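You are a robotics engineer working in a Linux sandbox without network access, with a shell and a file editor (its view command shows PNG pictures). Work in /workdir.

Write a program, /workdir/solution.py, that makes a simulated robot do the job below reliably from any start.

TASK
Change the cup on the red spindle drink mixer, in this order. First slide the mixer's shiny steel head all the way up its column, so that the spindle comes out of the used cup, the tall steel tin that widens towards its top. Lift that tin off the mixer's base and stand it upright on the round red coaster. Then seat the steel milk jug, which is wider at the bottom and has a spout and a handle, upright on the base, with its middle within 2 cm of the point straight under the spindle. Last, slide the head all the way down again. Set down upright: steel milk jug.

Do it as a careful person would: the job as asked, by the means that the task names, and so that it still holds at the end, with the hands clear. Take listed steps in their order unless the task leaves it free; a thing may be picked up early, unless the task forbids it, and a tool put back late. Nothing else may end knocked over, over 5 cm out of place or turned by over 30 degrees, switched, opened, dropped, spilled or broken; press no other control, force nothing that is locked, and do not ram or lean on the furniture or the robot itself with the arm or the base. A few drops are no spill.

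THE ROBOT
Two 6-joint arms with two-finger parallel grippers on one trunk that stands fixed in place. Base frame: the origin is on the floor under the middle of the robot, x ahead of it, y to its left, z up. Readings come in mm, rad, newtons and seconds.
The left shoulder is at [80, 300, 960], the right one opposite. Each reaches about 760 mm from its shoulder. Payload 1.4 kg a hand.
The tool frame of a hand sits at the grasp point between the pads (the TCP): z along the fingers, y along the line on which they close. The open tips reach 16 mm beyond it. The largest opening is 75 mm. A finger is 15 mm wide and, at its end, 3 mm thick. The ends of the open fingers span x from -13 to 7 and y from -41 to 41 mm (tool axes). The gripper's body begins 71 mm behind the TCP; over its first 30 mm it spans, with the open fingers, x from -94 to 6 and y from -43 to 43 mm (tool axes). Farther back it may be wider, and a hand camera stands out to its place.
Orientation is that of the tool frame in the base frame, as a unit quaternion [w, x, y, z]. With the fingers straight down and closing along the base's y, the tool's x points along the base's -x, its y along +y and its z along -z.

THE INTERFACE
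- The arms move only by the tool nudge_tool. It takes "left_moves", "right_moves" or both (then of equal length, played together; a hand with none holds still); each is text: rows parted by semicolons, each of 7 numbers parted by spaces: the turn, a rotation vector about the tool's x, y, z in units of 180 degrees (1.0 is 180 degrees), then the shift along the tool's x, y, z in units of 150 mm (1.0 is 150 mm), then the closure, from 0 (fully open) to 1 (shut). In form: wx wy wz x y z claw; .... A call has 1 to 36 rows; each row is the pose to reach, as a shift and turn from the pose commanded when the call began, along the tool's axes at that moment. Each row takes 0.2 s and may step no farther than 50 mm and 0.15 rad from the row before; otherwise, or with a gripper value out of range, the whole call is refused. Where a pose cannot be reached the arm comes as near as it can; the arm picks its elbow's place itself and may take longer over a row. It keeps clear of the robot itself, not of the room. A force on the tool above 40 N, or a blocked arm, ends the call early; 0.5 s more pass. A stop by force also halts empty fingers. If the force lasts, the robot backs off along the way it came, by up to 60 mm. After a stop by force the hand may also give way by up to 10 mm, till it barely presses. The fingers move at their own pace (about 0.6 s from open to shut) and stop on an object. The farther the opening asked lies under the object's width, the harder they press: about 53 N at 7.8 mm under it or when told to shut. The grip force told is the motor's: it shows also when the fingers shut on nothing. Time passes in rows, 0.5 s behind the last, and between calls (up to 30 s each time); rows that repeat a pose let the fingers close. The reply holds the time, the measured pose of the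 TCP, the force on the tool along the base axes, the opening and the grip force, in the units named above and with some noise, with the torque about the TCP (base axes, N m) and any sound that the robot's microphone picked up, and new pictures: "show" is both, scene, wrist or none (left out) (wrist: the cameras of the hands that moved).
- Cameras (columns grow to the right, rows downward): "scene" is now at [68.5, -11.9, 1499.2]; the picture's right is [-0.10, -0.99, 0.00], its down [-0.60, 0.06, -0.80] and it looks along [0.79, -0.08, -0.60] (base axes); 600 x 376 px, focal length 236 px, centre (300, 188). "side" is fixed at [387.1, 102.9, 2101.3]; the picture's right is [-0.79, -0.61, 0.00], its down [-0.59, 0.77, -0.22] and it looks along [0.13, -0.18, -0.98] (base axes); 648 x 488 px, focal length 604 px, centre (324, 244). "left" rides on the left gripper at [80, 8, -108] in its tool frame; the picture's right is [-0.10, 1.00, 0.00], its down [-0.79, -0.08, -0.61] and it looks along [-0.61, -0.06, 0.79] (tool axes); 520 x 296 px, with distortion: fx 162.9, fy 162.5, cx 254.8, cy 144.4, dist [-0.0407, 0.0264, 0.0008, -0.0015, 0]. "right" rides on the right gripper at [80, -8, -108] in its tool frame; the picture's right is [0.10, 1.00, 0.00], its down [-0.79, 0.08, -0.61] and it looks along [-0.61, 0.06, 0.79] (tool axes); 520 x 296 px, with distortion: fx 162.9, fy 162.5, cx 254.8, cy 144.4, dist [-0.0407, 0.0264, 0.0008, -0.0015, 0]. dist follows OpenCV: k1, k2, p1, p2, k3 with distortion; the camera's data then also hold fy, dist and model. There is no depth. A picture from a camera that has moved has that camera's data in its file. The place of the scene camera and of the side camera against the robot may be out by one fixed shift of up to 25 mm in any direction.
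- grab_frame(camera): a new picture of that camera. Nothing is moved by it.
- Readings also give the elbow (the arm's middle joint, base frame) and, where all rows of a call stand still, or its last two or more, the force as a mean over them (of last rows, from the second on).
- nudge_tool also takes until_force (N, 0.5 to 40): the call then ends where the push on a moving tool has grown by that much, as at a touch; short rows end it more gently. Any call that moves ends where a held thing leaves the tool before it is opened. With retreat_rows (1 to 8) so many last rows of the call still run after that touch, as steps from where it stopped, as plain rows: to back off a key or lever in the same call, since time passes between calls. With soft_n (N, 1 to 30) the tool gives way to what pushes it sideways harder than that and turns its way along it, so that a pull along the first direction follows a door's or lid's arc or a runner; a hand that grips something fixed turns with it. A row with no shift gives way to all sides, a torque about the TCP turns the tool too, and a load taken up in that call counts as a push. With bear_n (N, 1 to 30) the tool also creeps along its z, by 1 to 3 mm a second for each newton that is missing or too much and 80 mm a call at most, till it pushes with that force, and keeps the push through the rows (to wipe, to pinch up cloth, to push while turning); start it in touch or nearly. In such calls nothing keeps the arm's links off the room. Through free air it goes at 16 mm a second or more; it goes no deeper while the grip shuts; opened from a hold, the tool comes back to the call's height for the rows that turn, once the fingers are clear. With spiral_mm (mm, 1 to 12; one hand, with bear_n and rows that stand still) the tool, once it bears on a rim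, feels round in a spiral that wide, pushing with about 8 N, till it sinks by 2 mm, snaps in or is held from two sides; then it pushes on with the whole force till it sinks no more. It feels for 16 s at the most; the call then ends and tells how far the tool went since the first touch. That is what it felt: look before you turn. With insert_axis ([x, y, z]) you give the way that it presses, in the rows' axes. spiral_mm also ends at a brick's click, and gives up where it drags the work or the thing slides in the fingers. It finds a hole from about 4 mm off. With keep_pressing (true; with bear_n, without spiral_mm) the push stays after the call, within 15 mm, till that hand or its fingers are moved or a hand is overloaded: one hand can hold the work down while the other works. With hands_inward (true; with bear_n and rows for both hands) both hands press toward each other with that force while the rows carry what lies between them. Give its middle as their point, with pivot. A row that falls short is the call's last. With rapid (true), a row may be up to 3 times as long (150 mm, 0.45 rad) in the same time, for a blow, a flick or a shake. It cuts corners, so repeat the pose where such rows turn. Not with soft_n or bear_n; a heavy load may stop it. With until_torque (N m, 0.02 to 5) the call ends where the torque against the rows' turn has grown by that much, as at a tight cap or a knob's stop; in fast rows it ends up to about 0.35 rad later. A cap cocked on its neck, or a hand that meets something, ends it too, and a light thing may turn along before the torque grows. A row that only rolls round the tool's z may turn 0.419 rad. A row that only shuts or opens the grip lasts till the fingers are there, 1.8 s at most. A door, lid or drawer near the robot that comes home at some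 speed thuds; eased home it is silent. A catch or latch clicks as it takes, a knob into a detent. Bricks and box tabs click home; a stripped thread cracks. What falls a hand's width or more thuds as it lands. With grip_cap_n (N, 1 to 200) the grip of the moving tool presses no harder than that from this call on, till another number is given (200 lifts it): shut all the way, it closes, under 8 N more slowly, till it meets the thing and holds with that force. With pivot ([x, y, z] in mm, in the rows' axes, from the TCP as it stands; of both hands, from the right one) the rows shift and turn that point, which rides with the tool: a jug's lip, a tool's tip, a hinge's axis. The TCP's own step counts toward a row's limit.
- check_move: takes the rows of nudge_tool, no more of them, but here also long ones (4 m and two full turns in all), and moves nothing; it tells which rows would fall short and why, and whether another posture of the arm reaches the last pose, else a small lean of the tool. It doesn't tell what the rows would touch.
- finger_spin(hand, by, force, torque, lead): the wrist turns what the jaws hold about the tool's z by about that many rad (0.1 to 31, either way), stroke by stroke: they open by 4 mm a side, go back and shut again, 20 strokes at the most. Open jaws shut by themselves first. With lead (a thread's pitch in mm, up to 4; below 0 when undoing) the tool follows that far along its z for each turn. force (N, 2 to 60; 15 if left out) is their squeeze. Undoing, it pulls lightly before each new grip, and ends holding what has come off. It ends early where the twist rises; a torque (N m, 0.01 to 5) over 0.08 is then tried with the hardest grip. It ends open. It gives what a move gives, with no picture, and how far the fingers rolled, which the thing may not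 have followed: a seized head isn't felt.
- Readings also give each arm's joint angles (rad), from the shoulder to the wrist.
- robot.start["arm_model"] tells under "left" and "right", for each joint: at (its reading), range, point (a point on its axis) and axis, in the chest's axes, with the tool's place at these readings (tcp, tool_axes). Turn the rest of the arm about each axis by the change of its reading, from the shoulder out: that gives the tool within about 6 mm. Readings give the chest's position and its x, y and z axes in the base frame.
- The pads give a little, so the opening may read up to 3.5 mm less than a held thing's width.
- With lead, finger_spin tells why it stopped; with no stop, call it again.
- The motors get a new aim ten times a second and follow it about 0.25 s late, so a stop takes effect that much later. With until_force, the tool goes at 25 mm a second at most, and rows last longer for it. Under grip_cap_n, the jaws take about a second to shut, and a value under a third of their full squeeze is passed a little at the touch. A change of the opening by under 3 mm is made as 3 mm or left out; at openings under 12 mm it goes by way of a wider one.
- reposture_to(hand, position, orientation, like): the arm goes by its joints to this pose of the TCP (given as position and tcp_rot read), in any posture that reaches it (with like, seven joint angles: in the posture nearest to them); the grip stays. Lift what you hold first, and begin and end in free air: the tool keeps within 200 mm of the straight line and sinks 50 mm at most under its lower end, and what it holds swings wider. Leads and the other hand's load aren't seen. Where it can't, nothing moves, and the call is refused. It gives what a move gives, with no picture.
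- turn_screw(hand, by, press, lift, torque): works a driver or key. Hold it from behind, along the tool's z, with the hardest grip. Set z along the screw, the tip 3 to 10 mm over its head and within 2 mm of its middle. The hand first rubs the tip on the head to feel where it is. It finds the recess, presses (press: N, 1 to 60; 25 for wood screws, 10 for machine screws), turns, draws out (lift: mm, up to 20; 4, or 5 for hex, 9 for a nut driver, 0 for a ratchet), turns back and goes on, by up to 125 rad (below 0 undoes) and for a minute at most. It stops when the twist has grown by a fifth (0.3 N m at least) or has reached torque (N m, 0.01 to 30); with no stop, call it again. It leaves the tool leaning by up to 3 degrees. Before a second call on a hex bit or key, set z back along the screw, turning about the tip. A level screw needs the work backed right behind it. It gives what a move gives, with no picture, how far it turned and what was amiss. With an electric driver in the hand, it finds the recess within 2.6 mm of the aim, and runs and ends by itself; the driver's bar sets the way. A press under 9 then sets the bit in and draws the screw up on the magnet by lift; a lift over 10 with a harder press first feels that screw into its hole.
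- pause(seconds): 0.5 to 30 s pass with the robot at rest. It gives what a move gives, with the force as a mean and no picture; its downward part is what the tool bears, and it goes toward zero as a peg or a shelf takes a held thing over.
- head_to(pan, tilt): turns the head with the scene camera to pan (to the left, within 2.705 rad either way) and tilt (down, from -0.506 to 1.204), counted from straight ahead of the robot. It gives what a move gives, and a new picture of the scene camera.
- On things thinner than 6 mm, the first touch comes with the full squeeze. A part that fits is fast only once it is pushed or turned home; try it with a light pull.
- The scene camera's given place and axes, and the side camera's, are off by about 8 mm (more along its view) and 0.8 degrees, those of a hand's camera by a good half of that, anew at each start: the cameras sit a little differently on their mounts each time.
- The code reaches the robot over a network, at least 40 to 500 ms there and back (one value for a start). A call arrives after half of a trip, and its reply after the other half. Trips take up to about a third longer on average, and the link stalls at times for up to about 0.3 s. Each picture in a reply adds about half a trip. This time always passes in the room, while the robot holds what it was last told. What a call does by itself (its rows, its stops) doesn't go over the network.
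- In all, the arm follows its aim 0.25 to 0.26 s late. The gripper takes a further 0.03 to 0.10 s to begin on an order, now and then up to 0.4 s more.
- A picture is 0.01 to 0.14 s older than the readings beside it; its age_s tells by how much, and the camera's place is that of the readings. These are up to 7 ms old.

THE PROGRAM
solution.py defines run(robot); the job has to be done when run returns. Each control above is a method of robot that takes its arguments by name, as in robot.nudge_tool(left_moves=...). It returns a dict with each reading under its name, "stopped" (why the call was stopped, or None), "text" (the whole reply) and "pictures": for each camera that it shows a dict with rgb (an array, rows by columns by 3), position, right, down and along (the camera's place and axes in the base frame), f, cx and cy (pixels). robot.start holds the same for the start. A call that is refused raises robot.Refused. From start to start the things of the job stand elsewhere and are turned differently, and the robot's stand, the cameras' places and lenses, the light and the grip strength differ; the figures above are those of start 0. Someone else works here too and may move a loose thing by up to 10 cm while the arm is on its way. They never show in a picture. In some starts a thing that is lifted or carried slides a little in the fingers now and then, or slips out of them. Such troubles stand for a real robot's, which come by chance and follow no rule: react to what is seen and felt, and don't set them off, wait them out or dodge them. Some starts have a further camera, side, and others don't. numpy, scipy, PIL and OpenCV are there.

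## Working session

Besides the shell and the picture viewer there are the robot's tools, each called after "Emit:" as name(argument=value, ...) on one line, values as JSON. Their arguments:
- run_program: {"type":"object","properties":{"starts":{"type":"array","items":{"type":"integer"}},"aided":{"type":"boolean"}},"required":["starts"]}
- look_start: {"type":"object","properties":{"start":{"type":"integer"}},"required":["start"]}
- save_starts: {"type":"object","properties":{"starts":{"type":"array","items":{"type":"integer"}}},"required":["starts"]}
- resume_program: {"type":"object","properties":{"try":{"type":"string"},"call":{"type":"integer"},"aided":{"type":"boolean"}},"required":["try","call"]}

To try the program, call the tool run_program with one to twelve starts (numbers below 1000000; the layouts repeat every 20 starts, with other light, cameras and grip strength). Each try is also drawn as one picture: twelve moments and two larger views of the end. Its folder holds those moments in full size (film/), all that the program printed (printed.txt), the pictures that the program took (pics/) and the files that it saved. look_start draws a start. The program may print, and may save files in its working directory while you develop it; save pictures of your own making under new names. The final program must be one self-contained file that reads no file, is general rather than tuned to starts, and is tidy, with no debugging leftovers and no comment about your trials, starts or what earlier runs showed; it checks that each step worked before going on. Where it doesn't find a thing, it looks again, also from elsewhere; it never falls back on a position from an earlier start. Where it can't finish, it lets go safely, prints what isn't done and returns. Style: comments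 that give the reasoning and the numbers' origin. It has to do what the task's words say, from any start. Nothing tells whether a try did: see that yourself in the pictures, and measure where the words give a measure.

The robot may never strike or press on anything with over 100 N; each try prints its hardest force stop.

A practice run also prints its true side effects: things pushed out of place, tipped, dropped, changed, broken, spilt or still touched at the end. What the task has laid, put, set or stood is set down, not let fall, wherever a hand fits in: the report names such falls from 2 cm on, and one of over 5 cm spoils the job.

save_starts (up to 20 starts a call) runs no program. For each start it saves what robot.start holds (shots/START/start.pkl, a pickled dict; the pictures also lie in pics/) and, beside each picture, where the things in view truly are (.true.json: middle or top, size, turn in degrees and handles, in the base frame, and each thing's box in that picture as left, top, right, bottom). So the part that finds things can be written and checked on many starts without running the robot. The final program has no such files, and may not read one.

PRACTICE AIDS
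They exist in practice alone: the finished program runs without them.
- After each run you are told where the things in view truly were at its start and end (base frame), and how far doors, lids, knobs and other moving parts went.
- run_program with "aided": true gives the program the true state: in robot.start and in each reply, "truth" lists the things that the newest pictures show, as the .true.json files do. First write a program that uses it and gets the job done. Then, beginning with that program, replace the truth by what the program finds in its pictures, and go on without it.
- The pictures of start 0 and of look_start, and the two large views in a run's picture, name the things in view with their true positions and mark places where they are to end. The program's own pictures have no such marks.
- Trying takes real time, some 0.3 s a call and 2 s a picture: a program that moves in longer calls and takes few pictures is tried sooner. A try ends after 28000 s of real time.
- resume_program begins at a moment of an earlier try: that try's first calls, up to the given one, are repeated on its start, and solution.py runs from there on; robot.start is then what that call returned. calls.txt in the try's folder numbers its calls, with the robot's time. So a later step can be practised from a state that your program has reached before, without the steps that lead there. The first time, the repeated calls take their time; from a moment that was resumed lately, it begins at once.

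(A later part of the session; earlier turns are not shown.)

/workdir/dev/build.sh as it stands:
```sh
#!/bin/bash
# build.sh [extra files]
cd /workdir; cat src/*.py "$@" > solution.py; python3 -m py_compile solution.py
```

```bash
cd /workdir; cat src/75_steps* src/79_job*; cat dev/log.py
```

```text
class Slide:
    """Slides the mixer's head to an end of its column, by the bar of its handle."""

    NEAR = 8  # the arm's readings tell the way along the column to within that

    def __init__(self, lookout, up):
        self.lookout, self.bench, self.up = lookout, lookout.bench, up
        self.arm = min(lookout.arms, key=lambda arm: flat(self.bench.place[MIXER] - arm.shoulder))
        self.ahead = heading(self.bench.yaw[MIXER])

    def bar(self):
        return self.bench.place[HEAD] + spin(self.bench.yaw[HEAD]) @ Head.BAR

    def run(self):
        arm, bench = self.arm, self.bench
        self.lookout.sight(arm, MIXER, bench.yaw[MIXER])
        if not self.up and not bench.at_goal(JUG):
            raise Trouble("from close by, the jug isn't under the spindle")
        # The fingers close above and below the bar. Pointing them up a little lengthens the reach,
        # of which some is needed for the command: it leads by 80 mm while the head is pushed up.
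        top = self.bar() + (Head.TRAVEL - bench.head_lift() + 80) * UP
        for pitch in (-5, -15):
            axes = attitude(bench.yaw[MIXER], pitch, -90 * arm.side)
            if arm.reaches(top, axes):
                break
        arm.spread(45)
        try:
            arm.travel((self.bar() - 110 * self.ahead, axes), within=6)
            view = arm.look()
            self.lookout.align(arm, view, [HEAD, MIXER], (7, 7, 7))
            arm.move((self.bar() - 45 * self.ahead, axes), within=4)
            arm.move((self.bar() - 4 * self.ahead, axes), within=3, speed=50)
            if not 6 < arm.grip(0) < 15:  # the bar is 12 mm thick
                raise Trouble("the fingers didn't shut on the bar of the mixer's head")
            arm.relax()
            self.push()
        finally:
            arm.relax()
            arm.grip(45)
            place, axes = arm.pose()
            arm.move((place - np.clip(110 + (place - self.bar()) @ self.ahead, 0, 130) * self.ahead, axes), speed=80)

    def left(self):
        lift = self.bench.head_lift()
        return Head.TRAVEL - lift if self.up else lift

    def push(self):
        """Strokes along the column, until the head is felt at the end of its travel."""
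        arm, bench = self.arm, self.bench
        way, stops = 1 if self.up else -1, 0
        # The head moves at about 17 N upwards and 4 N downwards: friction, and its own weight.
        force = 18 if self.up else -6
        (origin, axes), joints, lift = arm.read(), arm.joints(), bench.head_lift()

        def pushing(z, share):
            return arm.chain.leading(origin * (1, 1, 0) + z * UP, axes, share * force * UP, joints)

        for _ in range(14):
            z, left = arm.read()[0][2], self.left()
            # It jumps ahead by 10 to 17 mm as it breaks free, so the strokes are that much short of the end.
            stroke = way * np.clip(left - 12, np.clip(left + 6, 6, 12), 50)
            # A lead that bent the soft wrist would tip the mixer, so each command is that for a plain force.
            rows = [pushing(z, share) for share in np.sin(np.linspace(0, np.pi / 2, 15)[1:])]
            rows += [pushing(z + part * stroke, 1) for part in np.minimum(np.arange(1, 16) / 14, 1)]
            rows += [pushing(z + stroke, share) for share in np.linspace(1, 0, 8)[1:]]
            stopped = False
            try:
                arm.play(rows)
            except Trouble:
                # Against the end stop, push and friction together can pass the arm's force limit.
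                # The arm then backs off and takes the head along, so another stroke has to follow.
                stopped, stops = True, stops + 1
                if left > 25 or stops > 2:
                    raise
            now = arm.read()[0][2]
            bench.place[HEAD] = bench.place[MIXER] + (lift + now - origin[2]) * UP
            if self.left() <= (2 if stops else -2):
                return
            if way * (now - z) < 1.5 and not stopped:
                if left <= self.NEAR:
                    return
                force += 2 * way
                if abs(force) > (26 if self.up else 14):
                    break
        raise Trouble(f"the mixer's head stopped {bench.head_lift():.0f} mm up its column")


class Carry:
    """Takes a vessel by its rim and stands it at its goal, or at a stop on the way."""

    def __init__(self, lookout, vessel):
        self.lookout, self.bench, self.vessel, self.goal = lookout, lookout.bench, vessel, GOALS[vessel]
        self.hang = None
        self.plan()

    def plan(self):
        self.grasp, self.yaw, self.stop, self.end_yaw = plan_transfer(self.lookout.arms, self.bench, self.vessel)
        self.arm, self.held = self.grasp.arm, self.grasp

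    def run(self):
        arm, bench, lookout, vessel = self.arm, self.bench, self.lookout, self.vessel
        lookout.sight(arm, vessel, self.yaw)
        if bench.at_goal(vessel):
            return
        self.plan()  # anew, with what the closer look has shown
        if self.arm is not arm:
            return
        end_shift = None
        if self.stop is None and flat(bench.place[self.goal] - bench.place[vessel]) > 80:
            # The vessel will block the hand's view, so the goal is sighted beforehand.
            shift = arm.shift
            lookout.sight(arm, self.goal, self.end_yaw)
            end_shift, arm.shift = arm.shift, shift
        lookout.sight(arm, vessel, self.yaw)
        self.hover()
        origin, shift = bench.place[vessel], arm.shift
        try:
            self.pinch()
            self.bring(self.target, self.end_yaw, shift if end_shift is None else end_shift)
        except Trouble:
            if self.holds() and self.hang is not None:
                self.bring(lambda yaw: origin, self.yaw, shift)
            raise
        finally:
            self.let_go()
        view = arm.face(bench.place[vessel if self.stop is not None else self.goal], self.end_yaw)
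        if bench.over_base(bench.place[vessel]):
            lookout.align(arm, view, [MIXER], (3, 3, 3))
        lookout.refine(view, vessel)

    def target(self, yaw):
        return self.held.aim(self.bench.place[self.goal], yaw) if self.stop is None else self.stop

    def hover(self):
        """A last look, from just before and above the rim: the steeper, the surer its range."""
        arm, foot = self.arm, self.bench.place[self.vessel]
        if self.bench.over_base(foot):
            pose = self.grasp.pose(foot, self.yaw, back=50, up=35)
        else:
            place = self.grasp.pose(foot, self.yaw, back=35, up=65)[0]
            poses = [(place, attitude(self.yaw, pitch)) for pitch in (45, 35, 25, self.grasp.pitch)]
            pose = next((pose for pose in poses if arm.reaches(*pose)), poses[-1])
        arm.move(pose, within=6)
        self.lookout.align(arm, arm.look(), [self.vessel], (4, 5, 4))

    def holds(self):
        # The wall reads 2 to 14 mm in the pinch, as flat pads lie on its curve; empty fingers read under 1.
        return self.arm.claw == 1 and 1 < self.arm.reading("opening") < 18

    def pinch(self):
        arm, grasp, foot = self.arm, self.grasp, self.bench.place[self.vessel]
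        arm.spread(Grasp.OPENING)
        arm.move(grasp.pose(foot, self.yaw, back=22, up=grasp.depth + 10), within=2.5, speed=60)
        arm.move(grasp.pose(foot, self.yaw), within=2.5, speed=40)
        arm.grip(0)
        if not self.holds():
            raise Trouble(f"the fingers didn't shut on the {self.vessel.name}'s wall")
        self.hang = grasp.usual_hang(wrap(self.bench.yaw[self.vessel] - self.yaw))
        self.held, arm.load = grasp.holding(self.hang), self.vessel.weight
        lift = Ways.low_hover(self.vessel) + 3 if self.bench.over_base(foot) else Ways.HOVER + 5
        arm.move(grasp.pose(foot + lift * UP, self.yaw), within=6, speed=40)
        self.check_hold()
        self.measure()

    def check_hold(self):
        """Note where the vessel is, and make sure that it is still in the hand."""
        foot, yaw = self.held.foot()
        self.bench.place[self.vessel], self.bench.yaw[self.vessel] = foot, yaw + self.hang[5]
        if not self.holds():
            raise Trouble(f"the {self.vessel.name} has slipped out of the fingers")

    def measure(self):
        """How the vessel hangs in the pinch, from the hand's picture."""
        arm, grasp, vessel = self.arm, self.grasp, self.vessel
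        view = arm.look(holding=(vessel.hull() - self.held.offset) @ grasp.axes)
        jug = vessel is JUG
        doubt = np.array([4, 2.5, 4, 2, 3 if jug else 5, 12])

        def score(x, blur):
            return vessel.fit(view, *grasp.placed(self.hang + x), blur) - 0.01 * ((x / doubt) ** 2).sum(1)

        guesses = grid(span(12, 4), span(4, 2), span(9, 3), span(2, 2), span(9, 3), span(16 * jug, 8))
        self.hang = self.hang + search(score, guesses, (2, 1, 2, 1, 2, 4 * jug), starts=4)[0]
        self.held = grasp.holding(self.hang)

    def bring(self, target, yaw, end_shift):
        """Carry the vessel to just over target(yaw), in legs, looking about after each."""
        arm, way = self.arm, None
        while way is None or way:
            if way is None:
                ways = Ways(self.held, self.bench, spare=0)
                yaw = min(ways.yaws[ways.ends(target(yaw))[0]], key=lambda other: abs(other - yaw), default=yaw)
                way = ways.path(self.held.foot(), (target(yaw), yaw))
            # A leg ends where the vessel is low again.
            count = next((n for n in range(7, len(way)) if way[n - 1][0][2] < COUNTER + 60), len(way))
            leg, way = way[:count], way[count:]
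            # The arm's error goes over from that seen at the start to that seen at the end.
            arm.shift = arm.shift + (end_shift - arm.shift) * len(leg) / (len(leg) + len(way))
            arm.move(*[self.held.pose(*state) for state in leg], within=7, speed=80)
            self.check_hold()
            if self.lookout.watch(arm, self.vessel):
                way = None
        self.measure()
        self.lookout.align_held(arm, self.vessel, *self.grasp.placed(self.hang[None]))
        arm.move(self.held.pose(target(yaw) + 12 * UP, yaw), within=2.5, speed=50)
        self.check_hold()

    def lower(self):
        """Down in short steps until the hand sinks no more. Friction also holds it at times, so the
        farther from where the foot should touch, the more steps have to gain nothing."""
        arm, still = self.arm, 0
        for _ in range(40):
            z = arm.read()[0][2]
            arm.glide([(arm.command[0] - 5 * UP, arm.command[1])], 30)
            self.check_hold()
            foot = self.bench.place[self.vessel]
            height = foot[2] - self.bench.grounded(self.vessel, foot)[2]
            still = still + 1 if z - arm.read()[0][2] < 1.5 else 0
            if still >= (1 if height < 4 else 2 if height < 9 else 4):
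                return

    def let_go(self):
        """Set down what is held, open, and draw the fingers out up and back."""
        arm, bench, vessel = self.arm, self.bench, self.vessel
        try:
            if self.holds() and self.hang is not None:
                self.lower()
        finally:
            if self.hang is not None:
                bench.place[vessel] = bench.grounded(vessel, bench.place[vessel])
            arm.relax()
            arm.grip(Grasp.OPENING)
            (place, axes), back = arm.pose(), -heading(self.grasp.foot()[1])
            clear = place + 22 * back + (self.grasp.depth + 12) * UP
            arm.move((clear, axes), (clear + 40 * back + 15 * UP, axes), speed=50)


class Job:
    """Looks, does the first thing that is still to be done, and looks again."""

    ROUNDS = 20  # a job with no trouble takes five

    def __init__(self, robot):
        link = Link(robot)
        self.arms, self.bench = (Arm(link, "left"), Arm(link, "right")), Bench()
        self.lookout = Lookout(link, self.arms, self.bench)
        self.pushed = None  # the end to which the head was last felt to go: True for the top

    def undone(self):
        """What is left to do, in order, each with its step."""
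        bench, steps = self.bench, []
        jug_done = bench.at_goal(JUG)
        if not jug_done and not (self.pushed is True and bench.head_lift() == Head.TRAVEL):
            steps.append(("slide the head up", lambda: self.slide(True)))
        if not bench.at_goal(TIN):
            steps.append(("stand the tin on the coaster", lambda: self.carry(TIN)))
        if not jug_done:
            steps.append(("seat the jug under the spindle", lambda: self.carry(JUG)))
        if not (jug_done and self.pushed is False and bench.head_lift() == 0):
            steps.append(("slide the head down", lambda: self.slide(False)))
        return steps

    def slide(self, up):
        Slide(self.lookout, up).run()
        self.pushed = up

    def carry(self, vessel):
        for arm in self.arms:
            if not arm.sighted:
                # How far an arm truly reaches decides where the other has to leave the vessel.
                near = min((MIXER, COASTER), key=lambda thing: flat(self.bench.place[thing] - arm.shoulder))
                self.lookout.sight(arm, near, 0)
                self.clear()
        if vessel is JUG and self.bench.over_base(self.bench.place[JUG]):
            # A further grasp has its own risk, so each try at a better seat asks for less margin.
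            self.bench.doubt = max(self.bench.doubt - 0.75, 0)
        Carry(self.lookout, vessel).run()

    def clear(self):
        """Park the arms: first straight back till the hand is before the mixer, then aside."""
        for arm in self.arms:
            place, axes = arm.pose()
            if place[2] < COUNTER + 30:
                # The hands start low before the counter's edge.
                arm.travel((place + (-40, 0, 150), attitude(0, 75)))
                arm.park()
            elif flat(place - arm.parking) > 50:
                front = self.bench.place[MIXER][0] - 170 if MIXER in self.bench.place else place[0]
                arm.travel((np.array([min(place[0], front), place[1], max(place[2], Arm.CRUISE)]), axes))
                arm.park()

    def run(self):
        """Gives what is left undone. A step that fails is tried anew from a fresh look."""
        left, blind = ["all of it"], 0
        for _ in range(self.ROUNDS):
            try:
                blind += 1
                self.clear()
                self.lookout.survey()
                blind = 0
                steps = self.undone()
                left = [name for name, _ in steps]
                if not steps:
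                    break
                steps[0][1]()
            except Trouble as trouble:
                print(f"Trouble: {trouble}.")
                if blind == 2:
                    break
        try:
            self.clear()
        except Trouble as trouble:
            print(f"Trouble: {trouble}.")
        return left


def run(robot):
    left = Job(robot).run()
    print("Not done: " + "; ".join(left) + "." if left else "Done.")


import pickle, functools, traceback, time as _time
np.set_printoptions(precision=1,suppress=True,linewidth=200)
LOG=[]; TRUTH={}; EV=[]; _F=open('dbg.txt','w'); _J=[]
NAMES={TIN:'mixing tin',JUG:'steel milk jug',COASTER:'cork coaster',MIXER:'drink mixer base'}
def say(*a):
    t=LOG[-1].get('time_s',0) if LOG else 0
    print('%5.1f %3d'%(t,len(LOG)),*a,file=_F,flush=True)
def true(t):
    if t is HEAD: return true(MIXER)+TRUTH.get('mixer head',{}).get('now',np.nan)*UP
    x=TRUTH.get(NAMES[t])
    if x is None: return np.full(3,np.nan)
    if t is MIXER: return np.array(x['top'],float)
    p=np.r_[x['centre'][:2],x['foot_top_z'][1 if t is COASTER else 0]]
    return p-16*heading(x['yaw']) if t is JUG else p
def tv(v):
    x=TRUTH.get(NAMES[v]); return f"T{true(v)} tilt {x['tilt']} yaw {x['yaw']}" if x else ''
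_call=Link.call
def _note(r):
    for t in r.get('truth') or []:
        if t['name'] in TRUTH and t['name'] in ('mixing tin','steel milk jug','cork coaster','drink mixer'):
            d=np.subtract(t['centre'],TRUTH[t['name']]['centre'])
            if np.linalg.norm(d)>6 and not any(r.get(h+'_opening',99)<32 and np.linalg.norm(np.subtract(r[h+'_position'],t['centre']))<110 for h in ('left','right')):
                say('!! MOVED',t['name'],d,'yaw',t.get('yaw'),'tilt',t.get('tilt'),'L',np.subtract(r.get('left_position',[0]*3),t['centre'])+d,'R',np.subtract(r.get('right_position',[0]*3),t['centre'])+d)
        TRUTH[t['name']]=t
def call(self,control,**a):
    r=_call(self,control,**a); LOG.append(dict(r,control=control)); _note(r)
    heard=[l for l in r['text'].split('\n') if 'heard' in l]
    if r['stopped'] or heard or control=='reposture_to': say('!! call',control,r['stopped'],heard)
    return r
def pic(self,c):
    r=self.robot.grab_frame(camera=c); LOG.append({**self.readings,**r,'control':'grab'}); _note(r); return r['pictures'][c]
Link.call=call; Link.picture=pic
def after(cls,name,fn):
    old=getattr(cls,name)
    def new(self,*a,**k):
        try: r=old(self,*a,**k)
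        except Trouble as e:
            if not hasattr(e,'told'): say('!! TROUBLE in',name,e); e.told=1
            raise
        fn(self,r,*a,**k); return r
    setattr(cls,name,new)
def keep(kind,view,**k):
    EV.append(dict(k,kind=kind,i=len(LOG),T=dict(TRUTH),v={**view.__dict__,'_fields':{}},place={t.name:p for t,p in _J[0].bench.place.items()},yaw={t.name:p for t,p in _J[0].bench.yaw.items()}))
after(Job,'__init__',lambda s,r,robot:(_J.append(s),_note(robot.start)))
def _survey(s,r):
    b=s.bench; m=b.place[MIXER]-true(MIXER)
    say('SURVEY frame',m,'yaw %.1f'%b.yaw[MIXER],'lift',b.head_lift(),*[f"{t.name} {b.place[t][:2]} e{(b.place[t]-true(t)-m)[:2]}" for t in (TIN,JUG,COASTER)],'jugyaw %.0f'%b.yaw[JUG])
after(Lookout,'survey',_survey)
def _disp(s,r,view,things,doubt):
    say('  disp',[t.name for t in things],r[0],'%.2f'%r[1]); keep('disp',view,things=[t.name for t in things],doubt=doubt,r=r)
after(Bench,'displacement',_disp)
def _find(s,r,view,thing,around=None,radius=0):
    if r[0] is not None and radius not in (12,4):
        known=s.place.get(thing)
        if radius in (30,45) or (known is not None and flat(r[0]-known)>15 and r[2]>0.2) or known is None:
            say('  find',thing.name,radius,r[0],'yaw %.0f'%r[1],'%.2f'%r[2],'err',r[0]-true(thing)-s.place[MIXER]+true(MIXER),tv(thing))
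    if radius==45: keep('refine',view,thing=thing.name,r=r)
after(Bench,'find',_find)
after(Lookout,'align',lambda s,r,arm,view,things,doubt:say('  align',arm.name,'shift',arm.shift,'bend',np.degrees(arm.bend),'true shift',arm.shift+s.bench.place[things[0]]-true(things[0])))
after(Lookout,'watch',lambda s,r,*a:r and say('!! WATCH saw a move',*[f"{t.name} {s.bench.place[t][:2]} {tv(t)}" for t in (TIN,JUG,COASTER)]))
after(Lookout,'refine',lambda *a:0); after(Lookout,'sight',lambda *a:0)
after(Carry,'plan',lambda s,r,*a:say('PLAN',s.vessel.name,s.arm.name,s.grasp.side,s.grasp.pitch,s.yaw,s.stop,s.end_yaw))
def _st(msg):
    def f(s,r,*a,**k):
        arm=s.arm; foot,yaw=s.held.foot(); m=s.bench.place[MIXER]-true(MIXER)
        say('  '+msg,'foot',foot-m,'op',arm.reading('opening'),'trim',arm.trim[:3],tv(s.vessel))
    return f
for n in ('check_hold','hover','let_go'): after(Carry,n,_st(n))
after(Carry,'measure',lambda s,r:say('  HANG',s.hang,'bend',np.degrees(s.arm.bend),'handle %.0f'%(s.held.foot()[1]+s.hang[5]),tv(s.vessel)))
after(Carry,'bring',lambda s,r,target,yaw,sh:say('  AIM',target(yaw)-s.bench.place[MIXER]+true(MIXER),'true goal',true(s.goal)))
after(Carry,'pinch',lambda *a:0)
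after(Lookout,'align_held',lambda s,r,arm,v,foot,axes:say('  HELD shift',arm.shift,'was mid',foot[0]+axes[0][:,2]*v.height/2-s.bench.place[MIXER]+true(MIXER),tv(v)))
after(Arm,'grip',lambda s,r,o:say('  grip',o,r,s.reading('gripper_force'),tv(TIN),tv(JUG)))
_look=Arm.look
def look(self,holding=None):
    v=_look(self,holding); keep('look',v,arm=self.name,pose=self.pose(),shift=self.shift,bend=self.bend,held=holding is not None); return v
Arm.look=look
_play=Arm.play
def play(self,commands):
    try: _play(self,commands)
    finally: LOG[-1]['command']=self.command
    if len(commands)==36 and self.claw==1 and self.load==0:
        h=TRUTH.get('mixer head',{}); say('  stroke z %.1f'%self.read()[0][2],h.get('now'),'mixer',true(MIXER),TRUTH.get('drink mixer',{}).get('tilt'),TRUTH.get('drink mixer',{}).get('yaw'))
Arm.play=play
after(Slide,'run',lambda s,r:say('SLID',s.up,s.bench.head_lift(),TRUTH.get('mixer head',{}).get('now')))
_run=run
def run(robot):
    t=_time.process_time()
    try: _run(robot)
    except Exception: say(traceback.format_exc()); raise
    finally:
        if TRUTH:
            j=np.array(TRUTH[NAMES[JUG]]['centre'])-true(MIXER)
            say('END tin',(true(TIN)-true(COASTER))[:2],'jug axis',(true(JUG)-true(MIXER))[:2],'box',j[:2],'worst %.1f'%max(flat(j),flat(true(JUG)-true(MIXER))),'head',TRUTH['mixer head']['now'],'cpu %.0f'%(_time.process_time()-t))
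        pickle.dump([{k:v for k,v in r.items() if k!='pictures' or 'scene' in (v or {})} for r in LOG],open('log.pkl','wb')); pickle.dump(EV,open('ev.pkl','wb'))
```

```bash
cd /workdir; cp -r src dev/src_ctx6; dev/build.sh dev/log.py
```

```text
(no output)
```

Emit:
run_program(starts=[84,85,86,87,88,89,90,91,92,93,94,95], aided=true)

```text
start 84: the program ran to its end; ended at 402 s after 167 calls; force stops 0; side effects: none; picture: runs/019_start84/film.png
truly, at the start (base frame, mm): mixer head middle [684.0, -190.0, 1215.0], slid to -0.0 (shut 0.0, open 120.0); mixing tin middle [670.0, -190.0, 985.0], turned 0.0 degrees; cork coaster middle [549.0, 314.0, 902.0], turned 12.0 degrees; steel milk jug middle [531.0, 86.0, 955.0], turned 0.0 degrees; drink mixer base top [670.0, -190.0, 920.0], turned -90.0 degrees; mixer spindle middle [670.0, -190.0, 1038.0], turned to 0.0 degrees (shut 0.0, open 360.0); mixer speed knob middle [760.0, -245.0, 933.0], turned to 0.0 degrees (shut 0.0, open 120.0); drink mixer middle [705.0, -190.0, 1116.0], turned -90.0 degrees; rocks glass middle [780.0, 210.0, 943.0], turned 0.0 degrees; garnish drawer middle [692.0, 24.0, 751.0], slid to 0.0 (shut 0.0, open 400.0); rocks glass middle [800.0, 430.0, 943.0], turned 0.0 degrees
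truly, at the end (base frame, mm): mixer head middle [684.0, -190.0, 1215.0], slid to -0.0 (shut 0.0, open 120.0); mixing tin middle [549.0, 314.0, 970.0], turned 95.0 degrees; cork coaster middle [549.0, 314.0, 902.0], turned 12.0 degrees; steel milk jug middle [674.0, -200.0, 975.0], turned -37.0 degrees; drink mixer base top [670.0, -190.0, 920.0], turned -90.0 degrees; mixer spindle middle [670.0, -190.0, 1038.0], turned to 0.0 degrees (shut 0.0, open 360.0)
truly, parts that move: mixer head slides from 0 (shut) to 120 (open) mm: -0 at the start, -0 to 120 on the way, -0 at the end; mixer spindle turns from 0 (shut) to 360 (open) degrees: 0 at the start, 0 to 0 on the way, 0 at the end; mixer speed knob turns from 0 (shut) to 120 (open) degrees: 0 at the start, 0 to 0 on the way, 0 at the end; garnish drawer slides from 0 (shut) to 400 (open) mm: 0 at the start, 0 to 0 on the way, 0 at the end; press ram slides from 0 (shut) to 75 (open) mm: -0 at the start, -0 to -0 on the way, -0 at the end
Done.

start 85: the program ran to its end; ended at 769 s after 318 calls; force stops 0; side effects: none; picture: runs/019_start85/film.png
truly, at the start (base frame, mm): mixer head middle [684.0, -190.0, 1215.0], slid to -0.0 (shut 0.0, open 120.0); mixing tin middle [670.0, -190.0, 985.0], turned 0.0 degrees; cork coaster middle [541.0, 278.0, 902.0], turned 52.0 degrees; steel milk jug middle [603.0, 101.0, 955.0], turned 0.0 degrees; drink mixer base top [670.0, -190.0, 920.0], turned -90.0 degrees; mixer spindle middle [670.0, -190.0, 1038.0], turned to 0.0 degrees (shut 0.0, open 360.0); mixer speed knob middle [760.0, -245.0, 933.0], turned to 0.0 degrees (shut 0.0, open 120.0); drink mixer middle [705.0, -190.0, 1116.0], turned -90.0 degrees; rocks glass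 middle [780.0, 210.0, 943.0], turned 0.0 degrees; garnish drawer middle [692.0, 24.0, 751.0], slid to 0.0 (shut 0.0, open 400.0); rocks glass middle [800.0, 430.0, 943.0], turned 0.0 degrees
truly, at the end (base frame, mm): mixer head middle [684.0, -190.0, 1215.0], slid to -0.0 (shut 0.0, open 120.0); mixing tin middle [549.0, 277.0, 970.0], turned 39.0 degrees; cork coaster middle [541.0, 278.0, 902.0], turned 52.0 degrees; steel milk jug middle [683.0, -184.0, 975.0], turned -14.0 degrees; drink mixer base top [670.0, -190.0, 920.0], turned -90.0 degrees; mixer spindle middle [670.0, -190.0, 1038.0], turned to 25.2 degrees (shut 0.0, open 360.0)
truly, parts that move: mixer head slides from 0 (shut) to 120 (open) mm: -0 at the start, -0 to 120 on the way, -0 at the end; mixer spindle turns from 0 (shut) to 360 (open) degrees: 0 at the start, -30.2 to 37.4 on the way, 25.2 at the end; mixer speed knob turns from 0 (shut) to 120 (open) degrees: 0 at the start, 0 to 0 on the way, 0 at the end; garnish drawer slides from 0 (shut) to 400 (open) mm: 0 at the start, 0 to 0 on the way, 0 at the end; press ram slides from 0 (shut) to 75 (open) mm: -0 at the start, -0 to -0 on the way, -0 at the end
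Trouble: the right hand's camera doesn't show the tin where it stood.
Trouble: the right arm was stopped: stopped in row 8 (right hand): the held thing left the tool; the commanded pose is now the measured one.
Trouble: the right arm was stopped: stopped in row 7 (right hand): the held thing left the tool; the commanded pose is now the measured one.
Trouble: the right hand is held up 19 mm from its aim.
Trouble: from close by, the jug isn't under the spindle.
Done.

start 86: the program ran to its end; ended at 501 s after 200 calls; force stops 0; side effects: none; picture: runs/019_start86/film.png
truly, at the start (base frame, mm): mixer head middle [684.0, -190.0, 1215.0], slid to -0.0 (shut 0.0, open 120.0); mixing tin middle [670.0, -190.0, 985.0], turned 0.0 degrees; cork coaster middle [558.0, 318.0, 902.0], turned -104.0 degrees; steel milk jug middle [564.0, 10.0, 955.0], turned 0.0 degrees; drink mixer base top [670.0, -190.0, 920.0], turned -90.0 degrees; mixer spindle middle [670.0, -190.0, 1038.0], turned to 0.0 degrees (shut 0.0, open 360.0); mixer speed knob middle [760.0, -245.0, 933.0], turned to 0.0 degrees (shut 0.0, open 120.0); drink mixer middle [705.0, -190.0, 1116.0], turned -90.0 degrees; rocks glass middle [780.0, 210.0, 943.0], turned 0.0 degrees; garnish drawer middle [692.0, 24.0, 751.0], slid to 0.0 (shut 0.0, open 400.0); rocks glass middle [800.0, 430.0, 943.0], turned 0.0 degrees
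truly, at the end (base frame, mm): mixer head middle [684.0, -190.0, 1215.0], slid to -0.0 (shut 0.0, open 120.0); mixing tin middle [568.0, 318.0, 970.0], turned 59.0 degrees; cork coaster middle [558.0, 318.0, 902.0], turned -104.0 degrees; steel milk jug middle [682.0, -196.0, 975.0], turned -30.0 degrees; drink mixer base top [670.0, -190.0, 920.0], turned -90.0 degrees; mixer spindle middle [670.0, -190.0, 1038.0], turned to -0.0 degrees (shut 0.0, open 360.0)
truly, parts that move: mixer head slides from 0 (shut) to 120 (open) mm: -0 at the start, -0 to 120 on the way, -0 at the end; mixer spindle turns from 0 (shut) to 360 (open) degrees: 0 at the start, 0 to 0 on the way, -0 at the end; mixer speed knob turns from 0 (shut) to 120 (open) degrees: 0 at the start, 0 to 0 on the way, 0 at the end; garnish drawer slides from 0 (shut) to 400 (open) mm: 0 at the start, 0 to 0 on the way, 0 at the end; press ram slides from 0 (shut) to 75 (open) mm: -0 at the start, -0 to -0 on the way, -0 at the end
Done.

start 87: the program ran to its end; ended at 409 s after 168 calls; force stops 0; side effects: none; picture: runs/019_start87/film.png
truly, at the start (base frame, mm): mixer head middle [684.0, -190.0, 1215.0], slid to -0.0 (shut 0.0, open 120.0); mixing tin middle [670.0, -190.0, 985.0], turned 0.0 degrees; cork coaster middle [596.0, 265.0, 902.0], turned 166.0 degrees; steel milk jug middle [615.0, 88.0, 955.0], turned 0.0 degrees; drink mixer base top [670.0, -190.0, 920.0], turned -90.0 degrees; mixer spindle middle [670.0, -190.0, 1038.0], turned to 0.0 degrees (shut 0.0, open 360.0); mixer speed knob middle [760.0, -245.0, 933.0], turned to 0.0 degrees (shut 0.0, open 120.0); drink mixer middle [705.0, -190.0, 1116.0], turned -90.0 degrees; rocks glass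 middle [780.0, 210.0, 943.0], turned 0.0 degrees; garnish drawer middle [692.0, 24.0, 751.0], slid to 0.0 (shut 0.0, open 400.0); rocks glass middle [800.0, 430.0, 943.0], turned 0.0 degrees
truly, at the end (base frame, mm): mixer head middle [684.0, -190.0, 1215.0], slid to -0.0 (shut 0.0, open 120.0); mixing tin middle [597.0, 266.0, 970.0], turned 55.0 degrees; cork coaster middle [596.0, 265.0, 902.0], turned 166.0 degrees; steel milk jug middle [674.0, -204.0, 975.0], turned -28.0 degrees; drink mixer base top [670.0, -190.0, 920.0], turned -90.0 degrees; mixer spindle middle [670.0, -190.0, 1038.0], turned to -0.0 degrees (shut 0.0, open 360.0)
truly, parts that move: mixer head slides from 0 (shut) to 120 (open) mm: -0 at the start, -0 to 120 on the way, -0 at the end; mixer spindle turns from 0 (shut) to 360 (open) degrees: 0 at the start, 0 to 0 on the way, -0 at the end; mixer speed knob turns from 0 (shut) to 120 (open) degrees: 0 at the start, 0 to 0 on the way, 0 at the end; garnish drawer slides from 0 (shut) to 400 (open) mm: 0 at the start, 0 to 0 on the way, 0 at the end; press ram slides from 0 (shut) to 75 (open) mm: -0 at the start, -0 to -0 on the way, -0 at the end
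Done.

start 88: the program ran to its end; ended at 387 s after 168 calls; force stops 0; side effects: none; picture: runs/019_start88/film.png
truly, at the start (base frame, mm): mixer head middle [684.0, -140.0, 1215.0], slid to -0.0 (shut 0.0, open 120.0); mixing tin middle [670.0, -140.0, 985.0], turned 0.0 degrees; cork coaster middle [625.0, 294.0, 902.0], turned -165.0 degrees; steel milk jug middle [620.0, 46.0, 955.0], turned 0.0 degrees; drink mixer base top [670.0, -140.0, 920.0], turned -90.0 degrees; mixer spindle middle [670.0, -140.0, 1038.0], turned to 0.0 degrees (shut 0.0, open 360.0); mixer speed knob middle [760.0, -195.0, 933.0], turned to 0.0 degrees (shut 0.0, open 120.0); rocks glass middle [780.0, 260.0, 943.0], turned 0.0 degrees; garnish drawer middle [692.0, 74.0, 751.0], slid to 0.0 (shut 0.0, open 400.0); drink mixer middle [705.0, -140.0, 1116.0], turned -90.0 degrees; lime half middle [795.0, 125.0, 926.0], turned 0.0 degrees; rocks glass middle [800.0, 480.0, 943.0], turned 0.0 degrees
truly, at the end (base frame, mm): mixer head middle [684.0, -140.0, 1215.0], slid to -0.0 (shut 0.0, open 120.0); mixing tin middle [629.0, 297.0, 970.0], turned 51.0 degrees; cork coaster middle [625.0, 294.0, 902.0], turned -165.0 degrees; steel milk jug middle [676.0, -153.0, 975.0], turned -27.0 degrees; drink mixer base top [670.0, -140.0, 920.0], turned -90.0 degrees
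truly, parts that move: mixer head slides from 0 (shut) to 120 (open) mm: -0 at the start, -0 to 120 on the way, -0 at the end; mixer spindle turns from 0 (shut) to 360 (open) degrees: 0 at the start, 0 to 0 on the way, -0 at the end; mixer speed knob turns from 0 (shut) to 120 (open) degrees: 0 at the start, 0 to 0 on the way, 0 at the end; garnish drawer slides from 0 (shut) to 400 (open) mm: 0 at the start, 0 to 0 on the way, 0 at the end; press ram slides from 0 (shut) to 75 (open) mm: -0 at the start, -0 to -0 on the way, -0 at the end; ice crusher crank turns from 0 (shut) to 360 (open) degrees: -0 at the start, -0 to -0 on the way, -0 at the end
Done.

start 89: the program ran to its end; ended at 476 s after 195 calls; force stops 0; side effects: none; picture: runs/019_start89/film.png
truly, at the start (base frame, mm): mixer head middle [684.0, -240.0, 1215.0], slid to -0.0 (shut 0.0, open 120.0); mixing tin middle [670.0, -240.0, 985.0], turned 0.0 degrees; cork coaster middle [664.0, 266.0, 902.0], turned -95.0 degrees; steel milk jug middle [577.0, -35.0, 955.0], turned 0.0 degrees; drink mixer base top [670.0, -240.0, 920.0], turned -90.0 degrees; mixer spindle middle [670.0, -240.0, 1038.0], turned to 0.0 degrees (shut 0.0, open 360.0); mixer speed knob middle [760.0, -295.0, 933.0], turned to 0.0 degrees (shut 0.0, open 120.0); drink mixer middle [705.0, -240.0, 1116.0], turned -90.0 degrees; rocks glass middle [780.0, 160.0, 943.0], turned 0.0 degrees; rocks glass middle [800.0, 380.0, 943.0], turned 0.0 degrees; garnish drawer middle [692.0, -26.0, 751.0], slid to 0.0 (shut 0.0, open 400.0)
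truly, at the end (base frame, mm): mixer head middle [684.0, -240.0, 1215.0], slid to -0.0 (shut 0.0, open 120.0); mixing tin middle [666.0, 267.0, 970.0], turned 74.0 degrees; cork coaster middle [664.0, 266.0, 902.0], turned -95.0 degrees; steel milk jug middle [670.0, -252.0, 975.0], turned -27.0 degrees; mixer spindle middle [670.0, -240.0, 1038.0], turned to -0.0 degrees (shut 0.0, open 360.0)
truly, parts that move: mixer head slides from 0 (shut) to 120 (open) mm: -0 at the start, -0 to 120 on the way, -0 at the end; mixer spindle turns from 0 (shut) to 360 (open) degrees: 0 at the start, 0 to 0 on the way, -0 at the end; mixer speed knob turns from 0 (shut) to 120 (open) degrees: 0 at the start, 0 to 0 on the way, 0 at the end; garnish drawer slides from 0 (shut) to 400 (open) mm: 0 at the start, 0 to 0 on the way, 0 at the end; press ram slides from 0 (shut) to 75 (open) mm: -0 at the start, -0 to -0 on the way, -0 at the end; ice crusher crank turns from 0 (shut) to 360 (open) degrees: -0 at the start, -0 to -0 on the way, -0 at the end; ice crusher drawer slides from 0 (shut) to 100 (open) mm: -0 at the start, -0 to -0 on the way, -0 at the end
Trouble: the left hand's camera doesn't show the tin where it stood.
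Done.

start 90: the program ran to its end; ended at 421 s after 169 calls; force stops 0; side effects: none; picture: runs/019_start90/film.png
truly, at the start (base frame, mm): mixer head middle [684.0, -290.0, 1215.0], slid to -0.0 (shut 0.0, open 120.0); mixing tin middle [670.0, -290.0, 985.0], turned 0.0 degrees; cork coaster middle [578.0, 238.0, 902.0], turned -142.0 degrees; steel milk jug middle [601.0, -137.0, 955.0], turned 0.0 degrees; drink mixer base top [670.0, -290.0, 920.0], turned -90.0 degrees; mixer spindle middle [670.0, -290.0, 1038.0], turned to 0.0 degrees (shut 0.0, open 360.0); drink mixer middle [705.0, -290.0, 1116.0], turned -90.0 degrees; garnish drawer middle [692.0, -76.0, 751.0], slid to 0.0 (shut 0.0, open 400.0); rocks glass middle [800.0, 330.0, 943.0], turned 0.0 degrees; rocks glass middle [780.0, 110.0, 943.0], turned 0.0 degrees; lime half middle [795.0, -100.0, 926.0], turned 0.0 degrees
truly, at the end (base frame, mm): mixer head middle [684.0, -290.0, 1215.0], slid to -0.0 (shut 0.0, open 120.0); mixing tin middle [576.0, 235.0, 970.0], turned 29.0 degrees; cork coaster middle [578.0, 238.0, 902.0], turned -142.0 degrees; steel milk jug middle [671.0, -300.0, 975.0], turned -33.0 degrees; mixer spindle middle [670.0, -290.0, 1038.0], turned to 0.0 degrees (shut 0.0, open 360.0)
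truly, parts that move: mixer head slides from 0 (shut) to 120 (open) mm: -0 at the start, -0 to 120 on the way, -0 at the end; mixer spindle turns from 0 (shut) to 360 (open) degrees: 0 at the start, 0 to 0 on the way, 0 at the end; garnish drawer slides from 0 (shut) to 400 (open) mm: 0 at the start, 0 to 0 on the way, 0 at the end; mixer speed knob turns from 0 (shut) to 120 (open) degrees: 0 at the start, 0 to 0 on the way, 0 at the end; press ram slides from 0 (shut) to 75 (open) mm: -0 at the start, -0 to -0 on the way, -0 at the end; ice crusher crank turns from 0 (shut) to 360 (open) degrees: -0 at the start, -0 to -0 on the way, -0 at the end
Done.

start 91: the program ran to its end; ended at 226 s after 46 calls; force stops 0; side effects: none; picture: runs/019_start91/film.png
truly, at the start (base frame, mm): mixer head middle [734.0, -240.0, 1215.0], slid to -0.0 (shut 0.0, open 120.0); mixing tin middle [720.0, -240.0, 985.0], turned 0.0 degrees; cork coaster middle [708.0, 167.0, 902.0], turned -86.0 degrees; steel milk jug middle [570.0, -65.0, 955.0], turned 0.0 degrees; drink mixer base top [720.0, -240.0, 920.0], turned -90.0 degrees; mixer spindle middle [720.0, -240.0, 1038.0], turned to 0.0 degrees (shut 0.0, open 360.0); drink mixer middle [755.0, -240.0, 1116.0], turned -90.0 degrees
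truly, at the end (base frame, mm): mixer head middle [734.0, -240.0, 1335.0], slid to 119.9 (shut 0.0, open 120.0); mixing tin middle [720.0, -240.0, 985.0], turned 0.0 degrees; cork coaster middle [708.0, 167.0, 902.0], turned -86.0 degrees; steel milk jug middle [570.0, -65.0, 955.0], turned 0.0 degrees; drink mixer base top [720.0, -240.0, 920.0], turned -90.0 degrees
truly, parts that move: mixer head slides from 0 (shut) to 120 (open) mm: -0 at the start, -0 to 120 on the way, 119.9 at the end; mixer spindle turns from 0 (shut) to 360 (open) degrees: 0 at the start, 0 to 0 on the way, -0 at the end; mixer speed knob turns from 0 (shut) to 120 (open) degrees: 0 at the start, 0 to 0 on the way, 0 at the end
Trouble: no arm has a clear way for the tin.
Trouble: no arm has a clear way for the tin.
Trouble: no arm has a clear way for the tin.
Trouble: no arm has a clear way for the tin.
Trouble: no arm has a clear way for the tin.
Trouble: no arm has a clear way for the tin.
Trouble: no arm has a clear way for the tin.
Trouble: no arm has a clear way for the tin.
Trouble: no arm has a clear way for the tin.
Trouble: no arm has a clear way for the tin.
Trouble: no arm has a clear way for the tin.
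Trouble: no arm has a clear way for the tin.
Trouble: no arm has a clear way for the tin.
Trouble: no arm has a clear way for the tin.
Trouble: no arm has a clear way for the tin.
Trouble: no arm has a clear way for the tin.
Trouble: no arm has a clear way for the tin.
Trouble: no arm has a clear way for the tin.
Trouble: no arm has a clear way for the tin.
Not done: stand the tin on the coaster; seat the jug under the spindle; slide the head down.

start 92: the program ran to its end; ended at 222 s after 76 calls; force stops 0; side effects: mixing tin tipped; mixing tin was dropped, not set down; mixing tin was let fall 3 cm into its place; picture: runs/019_start92/film.png
truly, at the start (base frame, mm): mixer head middle [634.0, -190.0, 1215.0], slid to -0.0 (shut 0.0, open 120.0); mixing tin middle [620.0, -190.0, 985.0], turned 0.0 degrees; cork coaster middle [472.0, 216.0, 902.0], turned -17.0 degrees; steel milk jug middle [547.0, -28.0, 955.0], turned 0.0 degrees; drink mixer base top [620.0, -190.0, 920.0], turned -90.0 degrees; mixer spindle middle [620.0, -190.0, 1038.0], turned to 0.0 degrees (shut 0.0, open 360.0); drink mixer middle [655.0, -190.0, 1116.0], turned -90.0 degrees; rocks glass middle [730.0, 210.0, 943.0], turned 0.0 degrees
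truly, at the end (base frame, mm): mixer head middle [634.0, -190.0, 1335.0], slid to 119.7 (shut 0.0, open 120.0); mixing tin middle [435.0, -190.0, 36.0], turned -157.0 degrees; cork coaster middle [472.0, 216.0, 902.0], turned -17.0 degrees; steel milk jug middle [547.0, -28.0, 955.0], turned 0.0 degrees; drink mixer base top [620.0, -190.0, 920.0], turned -90.0 degrees; mixer spindle middle [620.0, -190.0, 1157.0], turned to -0.0 degrees (shut 0.0, open 360.0); drink mixer middle [655.0, -190.0, 1116.0], turned -90.0 degrees
truly, parts that move: mixer head slides from 0 (shut) to 120 (open) mm: -0 at the start, -0 to 120 on the way, 119.7 at the end; mixer spindle turns from 0 (shut) to 360 (open) degrees: 0 at the start, 0 to 0 on the way, -0 at the end; mixer speed knob turns from 0 (shut) to 120 (open) degrees: 0 at the start, 0 to 0 on the way, 0 at the end; garnish drawer slides from 0 (shut) to 400 (open) mm: 0 at the start, 0 to 0 on the way, 0 at the end
Trouble: the right arm was stopped: stopped in row 11 (right hand): the held thing left the tool; the commanded pose is now the measured one.
Trouble: no picture shows the tin.
Trouble: no picture shows the tin.
Not done: stand the tin on the coaster; seat the jug under the spindle; slide the head down.

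start 93: the program ran to its end; ended at 512 s after 204 calls; force stops 0; side effects: none; picture: runs/019_start93/film.png
truly, at the start (base frame, mm): mixer head middle [684.0, -290.0, 1215.0], slid to -0.0 (shut 0.0, open 120.0); mixing tin middle [670.0, -290.0, 985.0], turned 0.0 degrees; cork coaster middle [535.0, 203.0, 902.0], turned 24.0 degrees; steel milk jug middle [641.0, -43.0, 955.0], turned 0.0 degrees; drink mixer base top [670.0, -290.0, 920.0], turned -90.0 degrees; mixer spindle middle [670.0, -290.0, 1038.0], turned to 0.0 degrees (shut 0.0, open 360.0); drink mixer middle [705.0, -290.0, 1116.0], turned -90.0 degrees; mixer speed knob middle [760.0, -345.0, 933.0], turned to 0.0 degrees (shut 0.0, open 120.0); garnish drawer middle [692.0, -76.0, 751.0], slid to 0.0 (shut 0.0, open 400.0); rocks glass middle [800.0, 330.0, 943.0], turned 0.0 degrees; rocks glass middle [780.0, 110.0, 943.0], turned 0.0 degrees; lime half middle [795.0, -100.0, 926.0], turned 0.0 degrees
truly, at the end (base frame, mm): mixer head middle [684.0, -290.0, 1215.0], slid to -0.0 (shut 0.0, open 120.0); mixing tin middle [537.0, 201.0, 970.0], turned 66.0 degrees; cork coaster middle [535.0, 203.0, 902.0], turned 24.0 degrees; steel milk jug middle [679.0, -300.0, 975.0], turned -89.0 degrees; drink mixer base top [670.0, -290.0, 920.0], turned -90.0 degrees; mixer spindle middle [670.0, -290.0, 1038.0], turned to -2.9 degrees (shut 0.0, open 360.0)
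truly, parts that move: mixer head slides from 0 (shut) to 120 (open) mm: -0 at the start, -0 to 120 on the way, -0 at the end; mixer spindle turns from 0 (shut) to 360 (open) degrees: 0 at the start, -2.9 to 0 on the way, -2.9 at the end; mixer speed knob turns from 0 (shut) to 120 (open) degrees: 0 at the start, 0 to 0 on the way, 0 at the end; garnish drawer slides from 0 (shut) to 400 (open) mm: 0 at the start, 0 to 0 on the way, 0 at the end; press ram slides from 0 (shut) to 75 (open) mm: -0 at the start, -0 to -0 on the way, -0 at the end
Done.

start 94: the program ran to its end; ended at 238 s after 51 calls; force stops 0; side effects: none; picture: runs/019_start94/film.png
truly, at the start (base frame, mm): mixer head middle [734.0, -190.0, 1215.0], slid to -0.0 (shut 0.0, open 120.0); mixing tin middle [720.0, -190.0, 985.0], turned 0.0 degrees; cork coaster middle [607.0, 223.0, 902.0], turned -49.0 degrees; steel milk jug middle [584.0, 67.0, 955.0], turned 0.0 degrees; drink mixer base top [720.0, -190.0, 920.0], turned -90.0 degrees; mixer spindle middle [720.0, -190.0, 1038.0], turned to 0.0 degrees (shut 0.0, open 360.0); drink mixer middle [755.0, -190.0, 1116.0], turned -90.0 degrees; rocks glass middle [830.0, 210.0, 943.0], turned 0.0 degrees
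truly, at the end (base frame, mm): mixer head middle [734.0, -190.0, 1335.0], slid to 119.9 (shut 0.0, open 120.0); mixing tin middle [720.0, -190.0, 985.0], turned 0.0 degrees; cork coaster middle [607.0, 223.0, 902.0], turned -49.0 degrees; steel milk jug middle [584.0, 67.0, 955.0], turned 0.0 degrees; drink mixer base top [720.0, -190.0, 920.0], turned -90.0 degrees
truly, parts that move: mixer head slides from 0 (shut) to 120 (open) mm: -0 at the start, -0 to 120 on the way, 119.9 at the end; mixer spindle turns from 0 (shut) to 360 (open) degrees: 0 at the start, 0 to 0 on the way, -0 at the end; mixer speed knob turns from 0 (shut) to 120 (open) degrees: 0 at the start, 0 to 0 on the way, 0 at the end
Trouble: no arm has a clear way for the tin.
Trouble: no arm has a clear way for the tin.
Trouble: no arm has a clear way for the tin.
Trouble: no arm has a clear way for the tin.
Trouble: no arm has a clear way for the tin.
Trouble: no arm has a clear way for the tin.
Trouble: no arm has a clear way for the tin.
Trouble: no arm has a clear way for the tin.
Trouble: no arm has a clear way for the tin.
Trouble: no arm has a clear way for the tin.
Trouble: no arm has a clear way for the tin.
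Trouble: no arm has a clear way for the tin.
Trouble: no arm has a clear way for the tin.
Trouble: no arm has a clear way for the tin.
Trouble: no arm has a clear way for the tin.
Trouble: no arm has a clear way for the tin.
Trouble: no arm has a clear way for the tin.
Trouble: no arm has a clear way for the tin.
Trouble: no arm has a clear way for the tin.
Not done: stand the tin on the coaster; seat the jug under the spindle; slide the head down.

start 95: the program ran to its end; ended at 531 s after 228 calls; force stops 0; side effects: none; picture: runs/019_start95/film.png
truly, at the start (base frame, mm): mixer head middle [684.0, -190.0, 1215.0], slid to -0.0 (shut 0.0, open 120.0); mixing tin middle [670.0, -190.0, 985.0], turned 0.0 degrees; cork coaster middle [550.0, 237.0, 902.0], turned -57.0 degrees; steel milk jug middle [615.0, 71.0, 955.0], turned 0.0 degrees; drink mixer base top [670.0, -190.0, 920.0], turned -90.0 degrees; mixer spindle middle [670.0, -190.0, 1038.0], turned to 0.0 degrees (shut 0.0, open 360.0); mixer speed knob middle [760.0, -245.0, 933.0], turned to 0.0 degrees (shut 0.0, open 120.0); drink mixer middle [705.0, -190.0, 1116.0], turned -90.0 degrees; rocks glass middle [780.0, 210.0, 943.0], turned 0.0 degrees; garnish drawer middle [692.0, 24.0, 751.0], slid to 0.0 (shut 0.0, open 400.0); rocks glass middle [800.0, 430.0, 943.0], turned 0.0 degrees
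truly, at the end (base frame, mm): mixer head middle [684.0, -190.0, 1215.0], slid to -0.0 (shut 0.0, open 120.0); mixing tin middle [548.0, 237.0, 970.0], turned 21.0 degrees; cork coaster middle [550.0, 237.0, 902.0], turned -57.0 degrees; steel milk jug middle [672.0, -194.0, 975.0], turned -44.0 degrees; drink mixer base top [670.0, -190.0, 920.0], turned -90.0 degrees; mixer spindle middle [670.0, -190.0, 1038.0], turned to -0.0 degrees (shut 0.0, open 360.0)
truly, parts that move: mixer head slides from 0 (shut) to 120 (open) mm: -0 at the start, -0 to 120 on the way, -0 at the end; mixer spindle turns from 0 (shut) to 360 (open) degrees: 0 at the start, 0 to 0 on the way, -0 at the end; mixer speed knob turns from 0 (shut) to 120 (open) degrees: 0 at the start, 0 to 0 on the way, 0 at the end; garnish drawer slides from 0 (shut) to 400 (open) mm: 0 at the start, 0 to 0 on the way, 0 at the end; press ram slides from 0 (shut) to 75 (open) mm: -0 at the start, -0 to -0 on the way, -0 at the end
Trouble: the right arm was stopped: stopped in row 8 (right hand): the held thing left the tool; the commanded pose is now the measured one.
Done.
```

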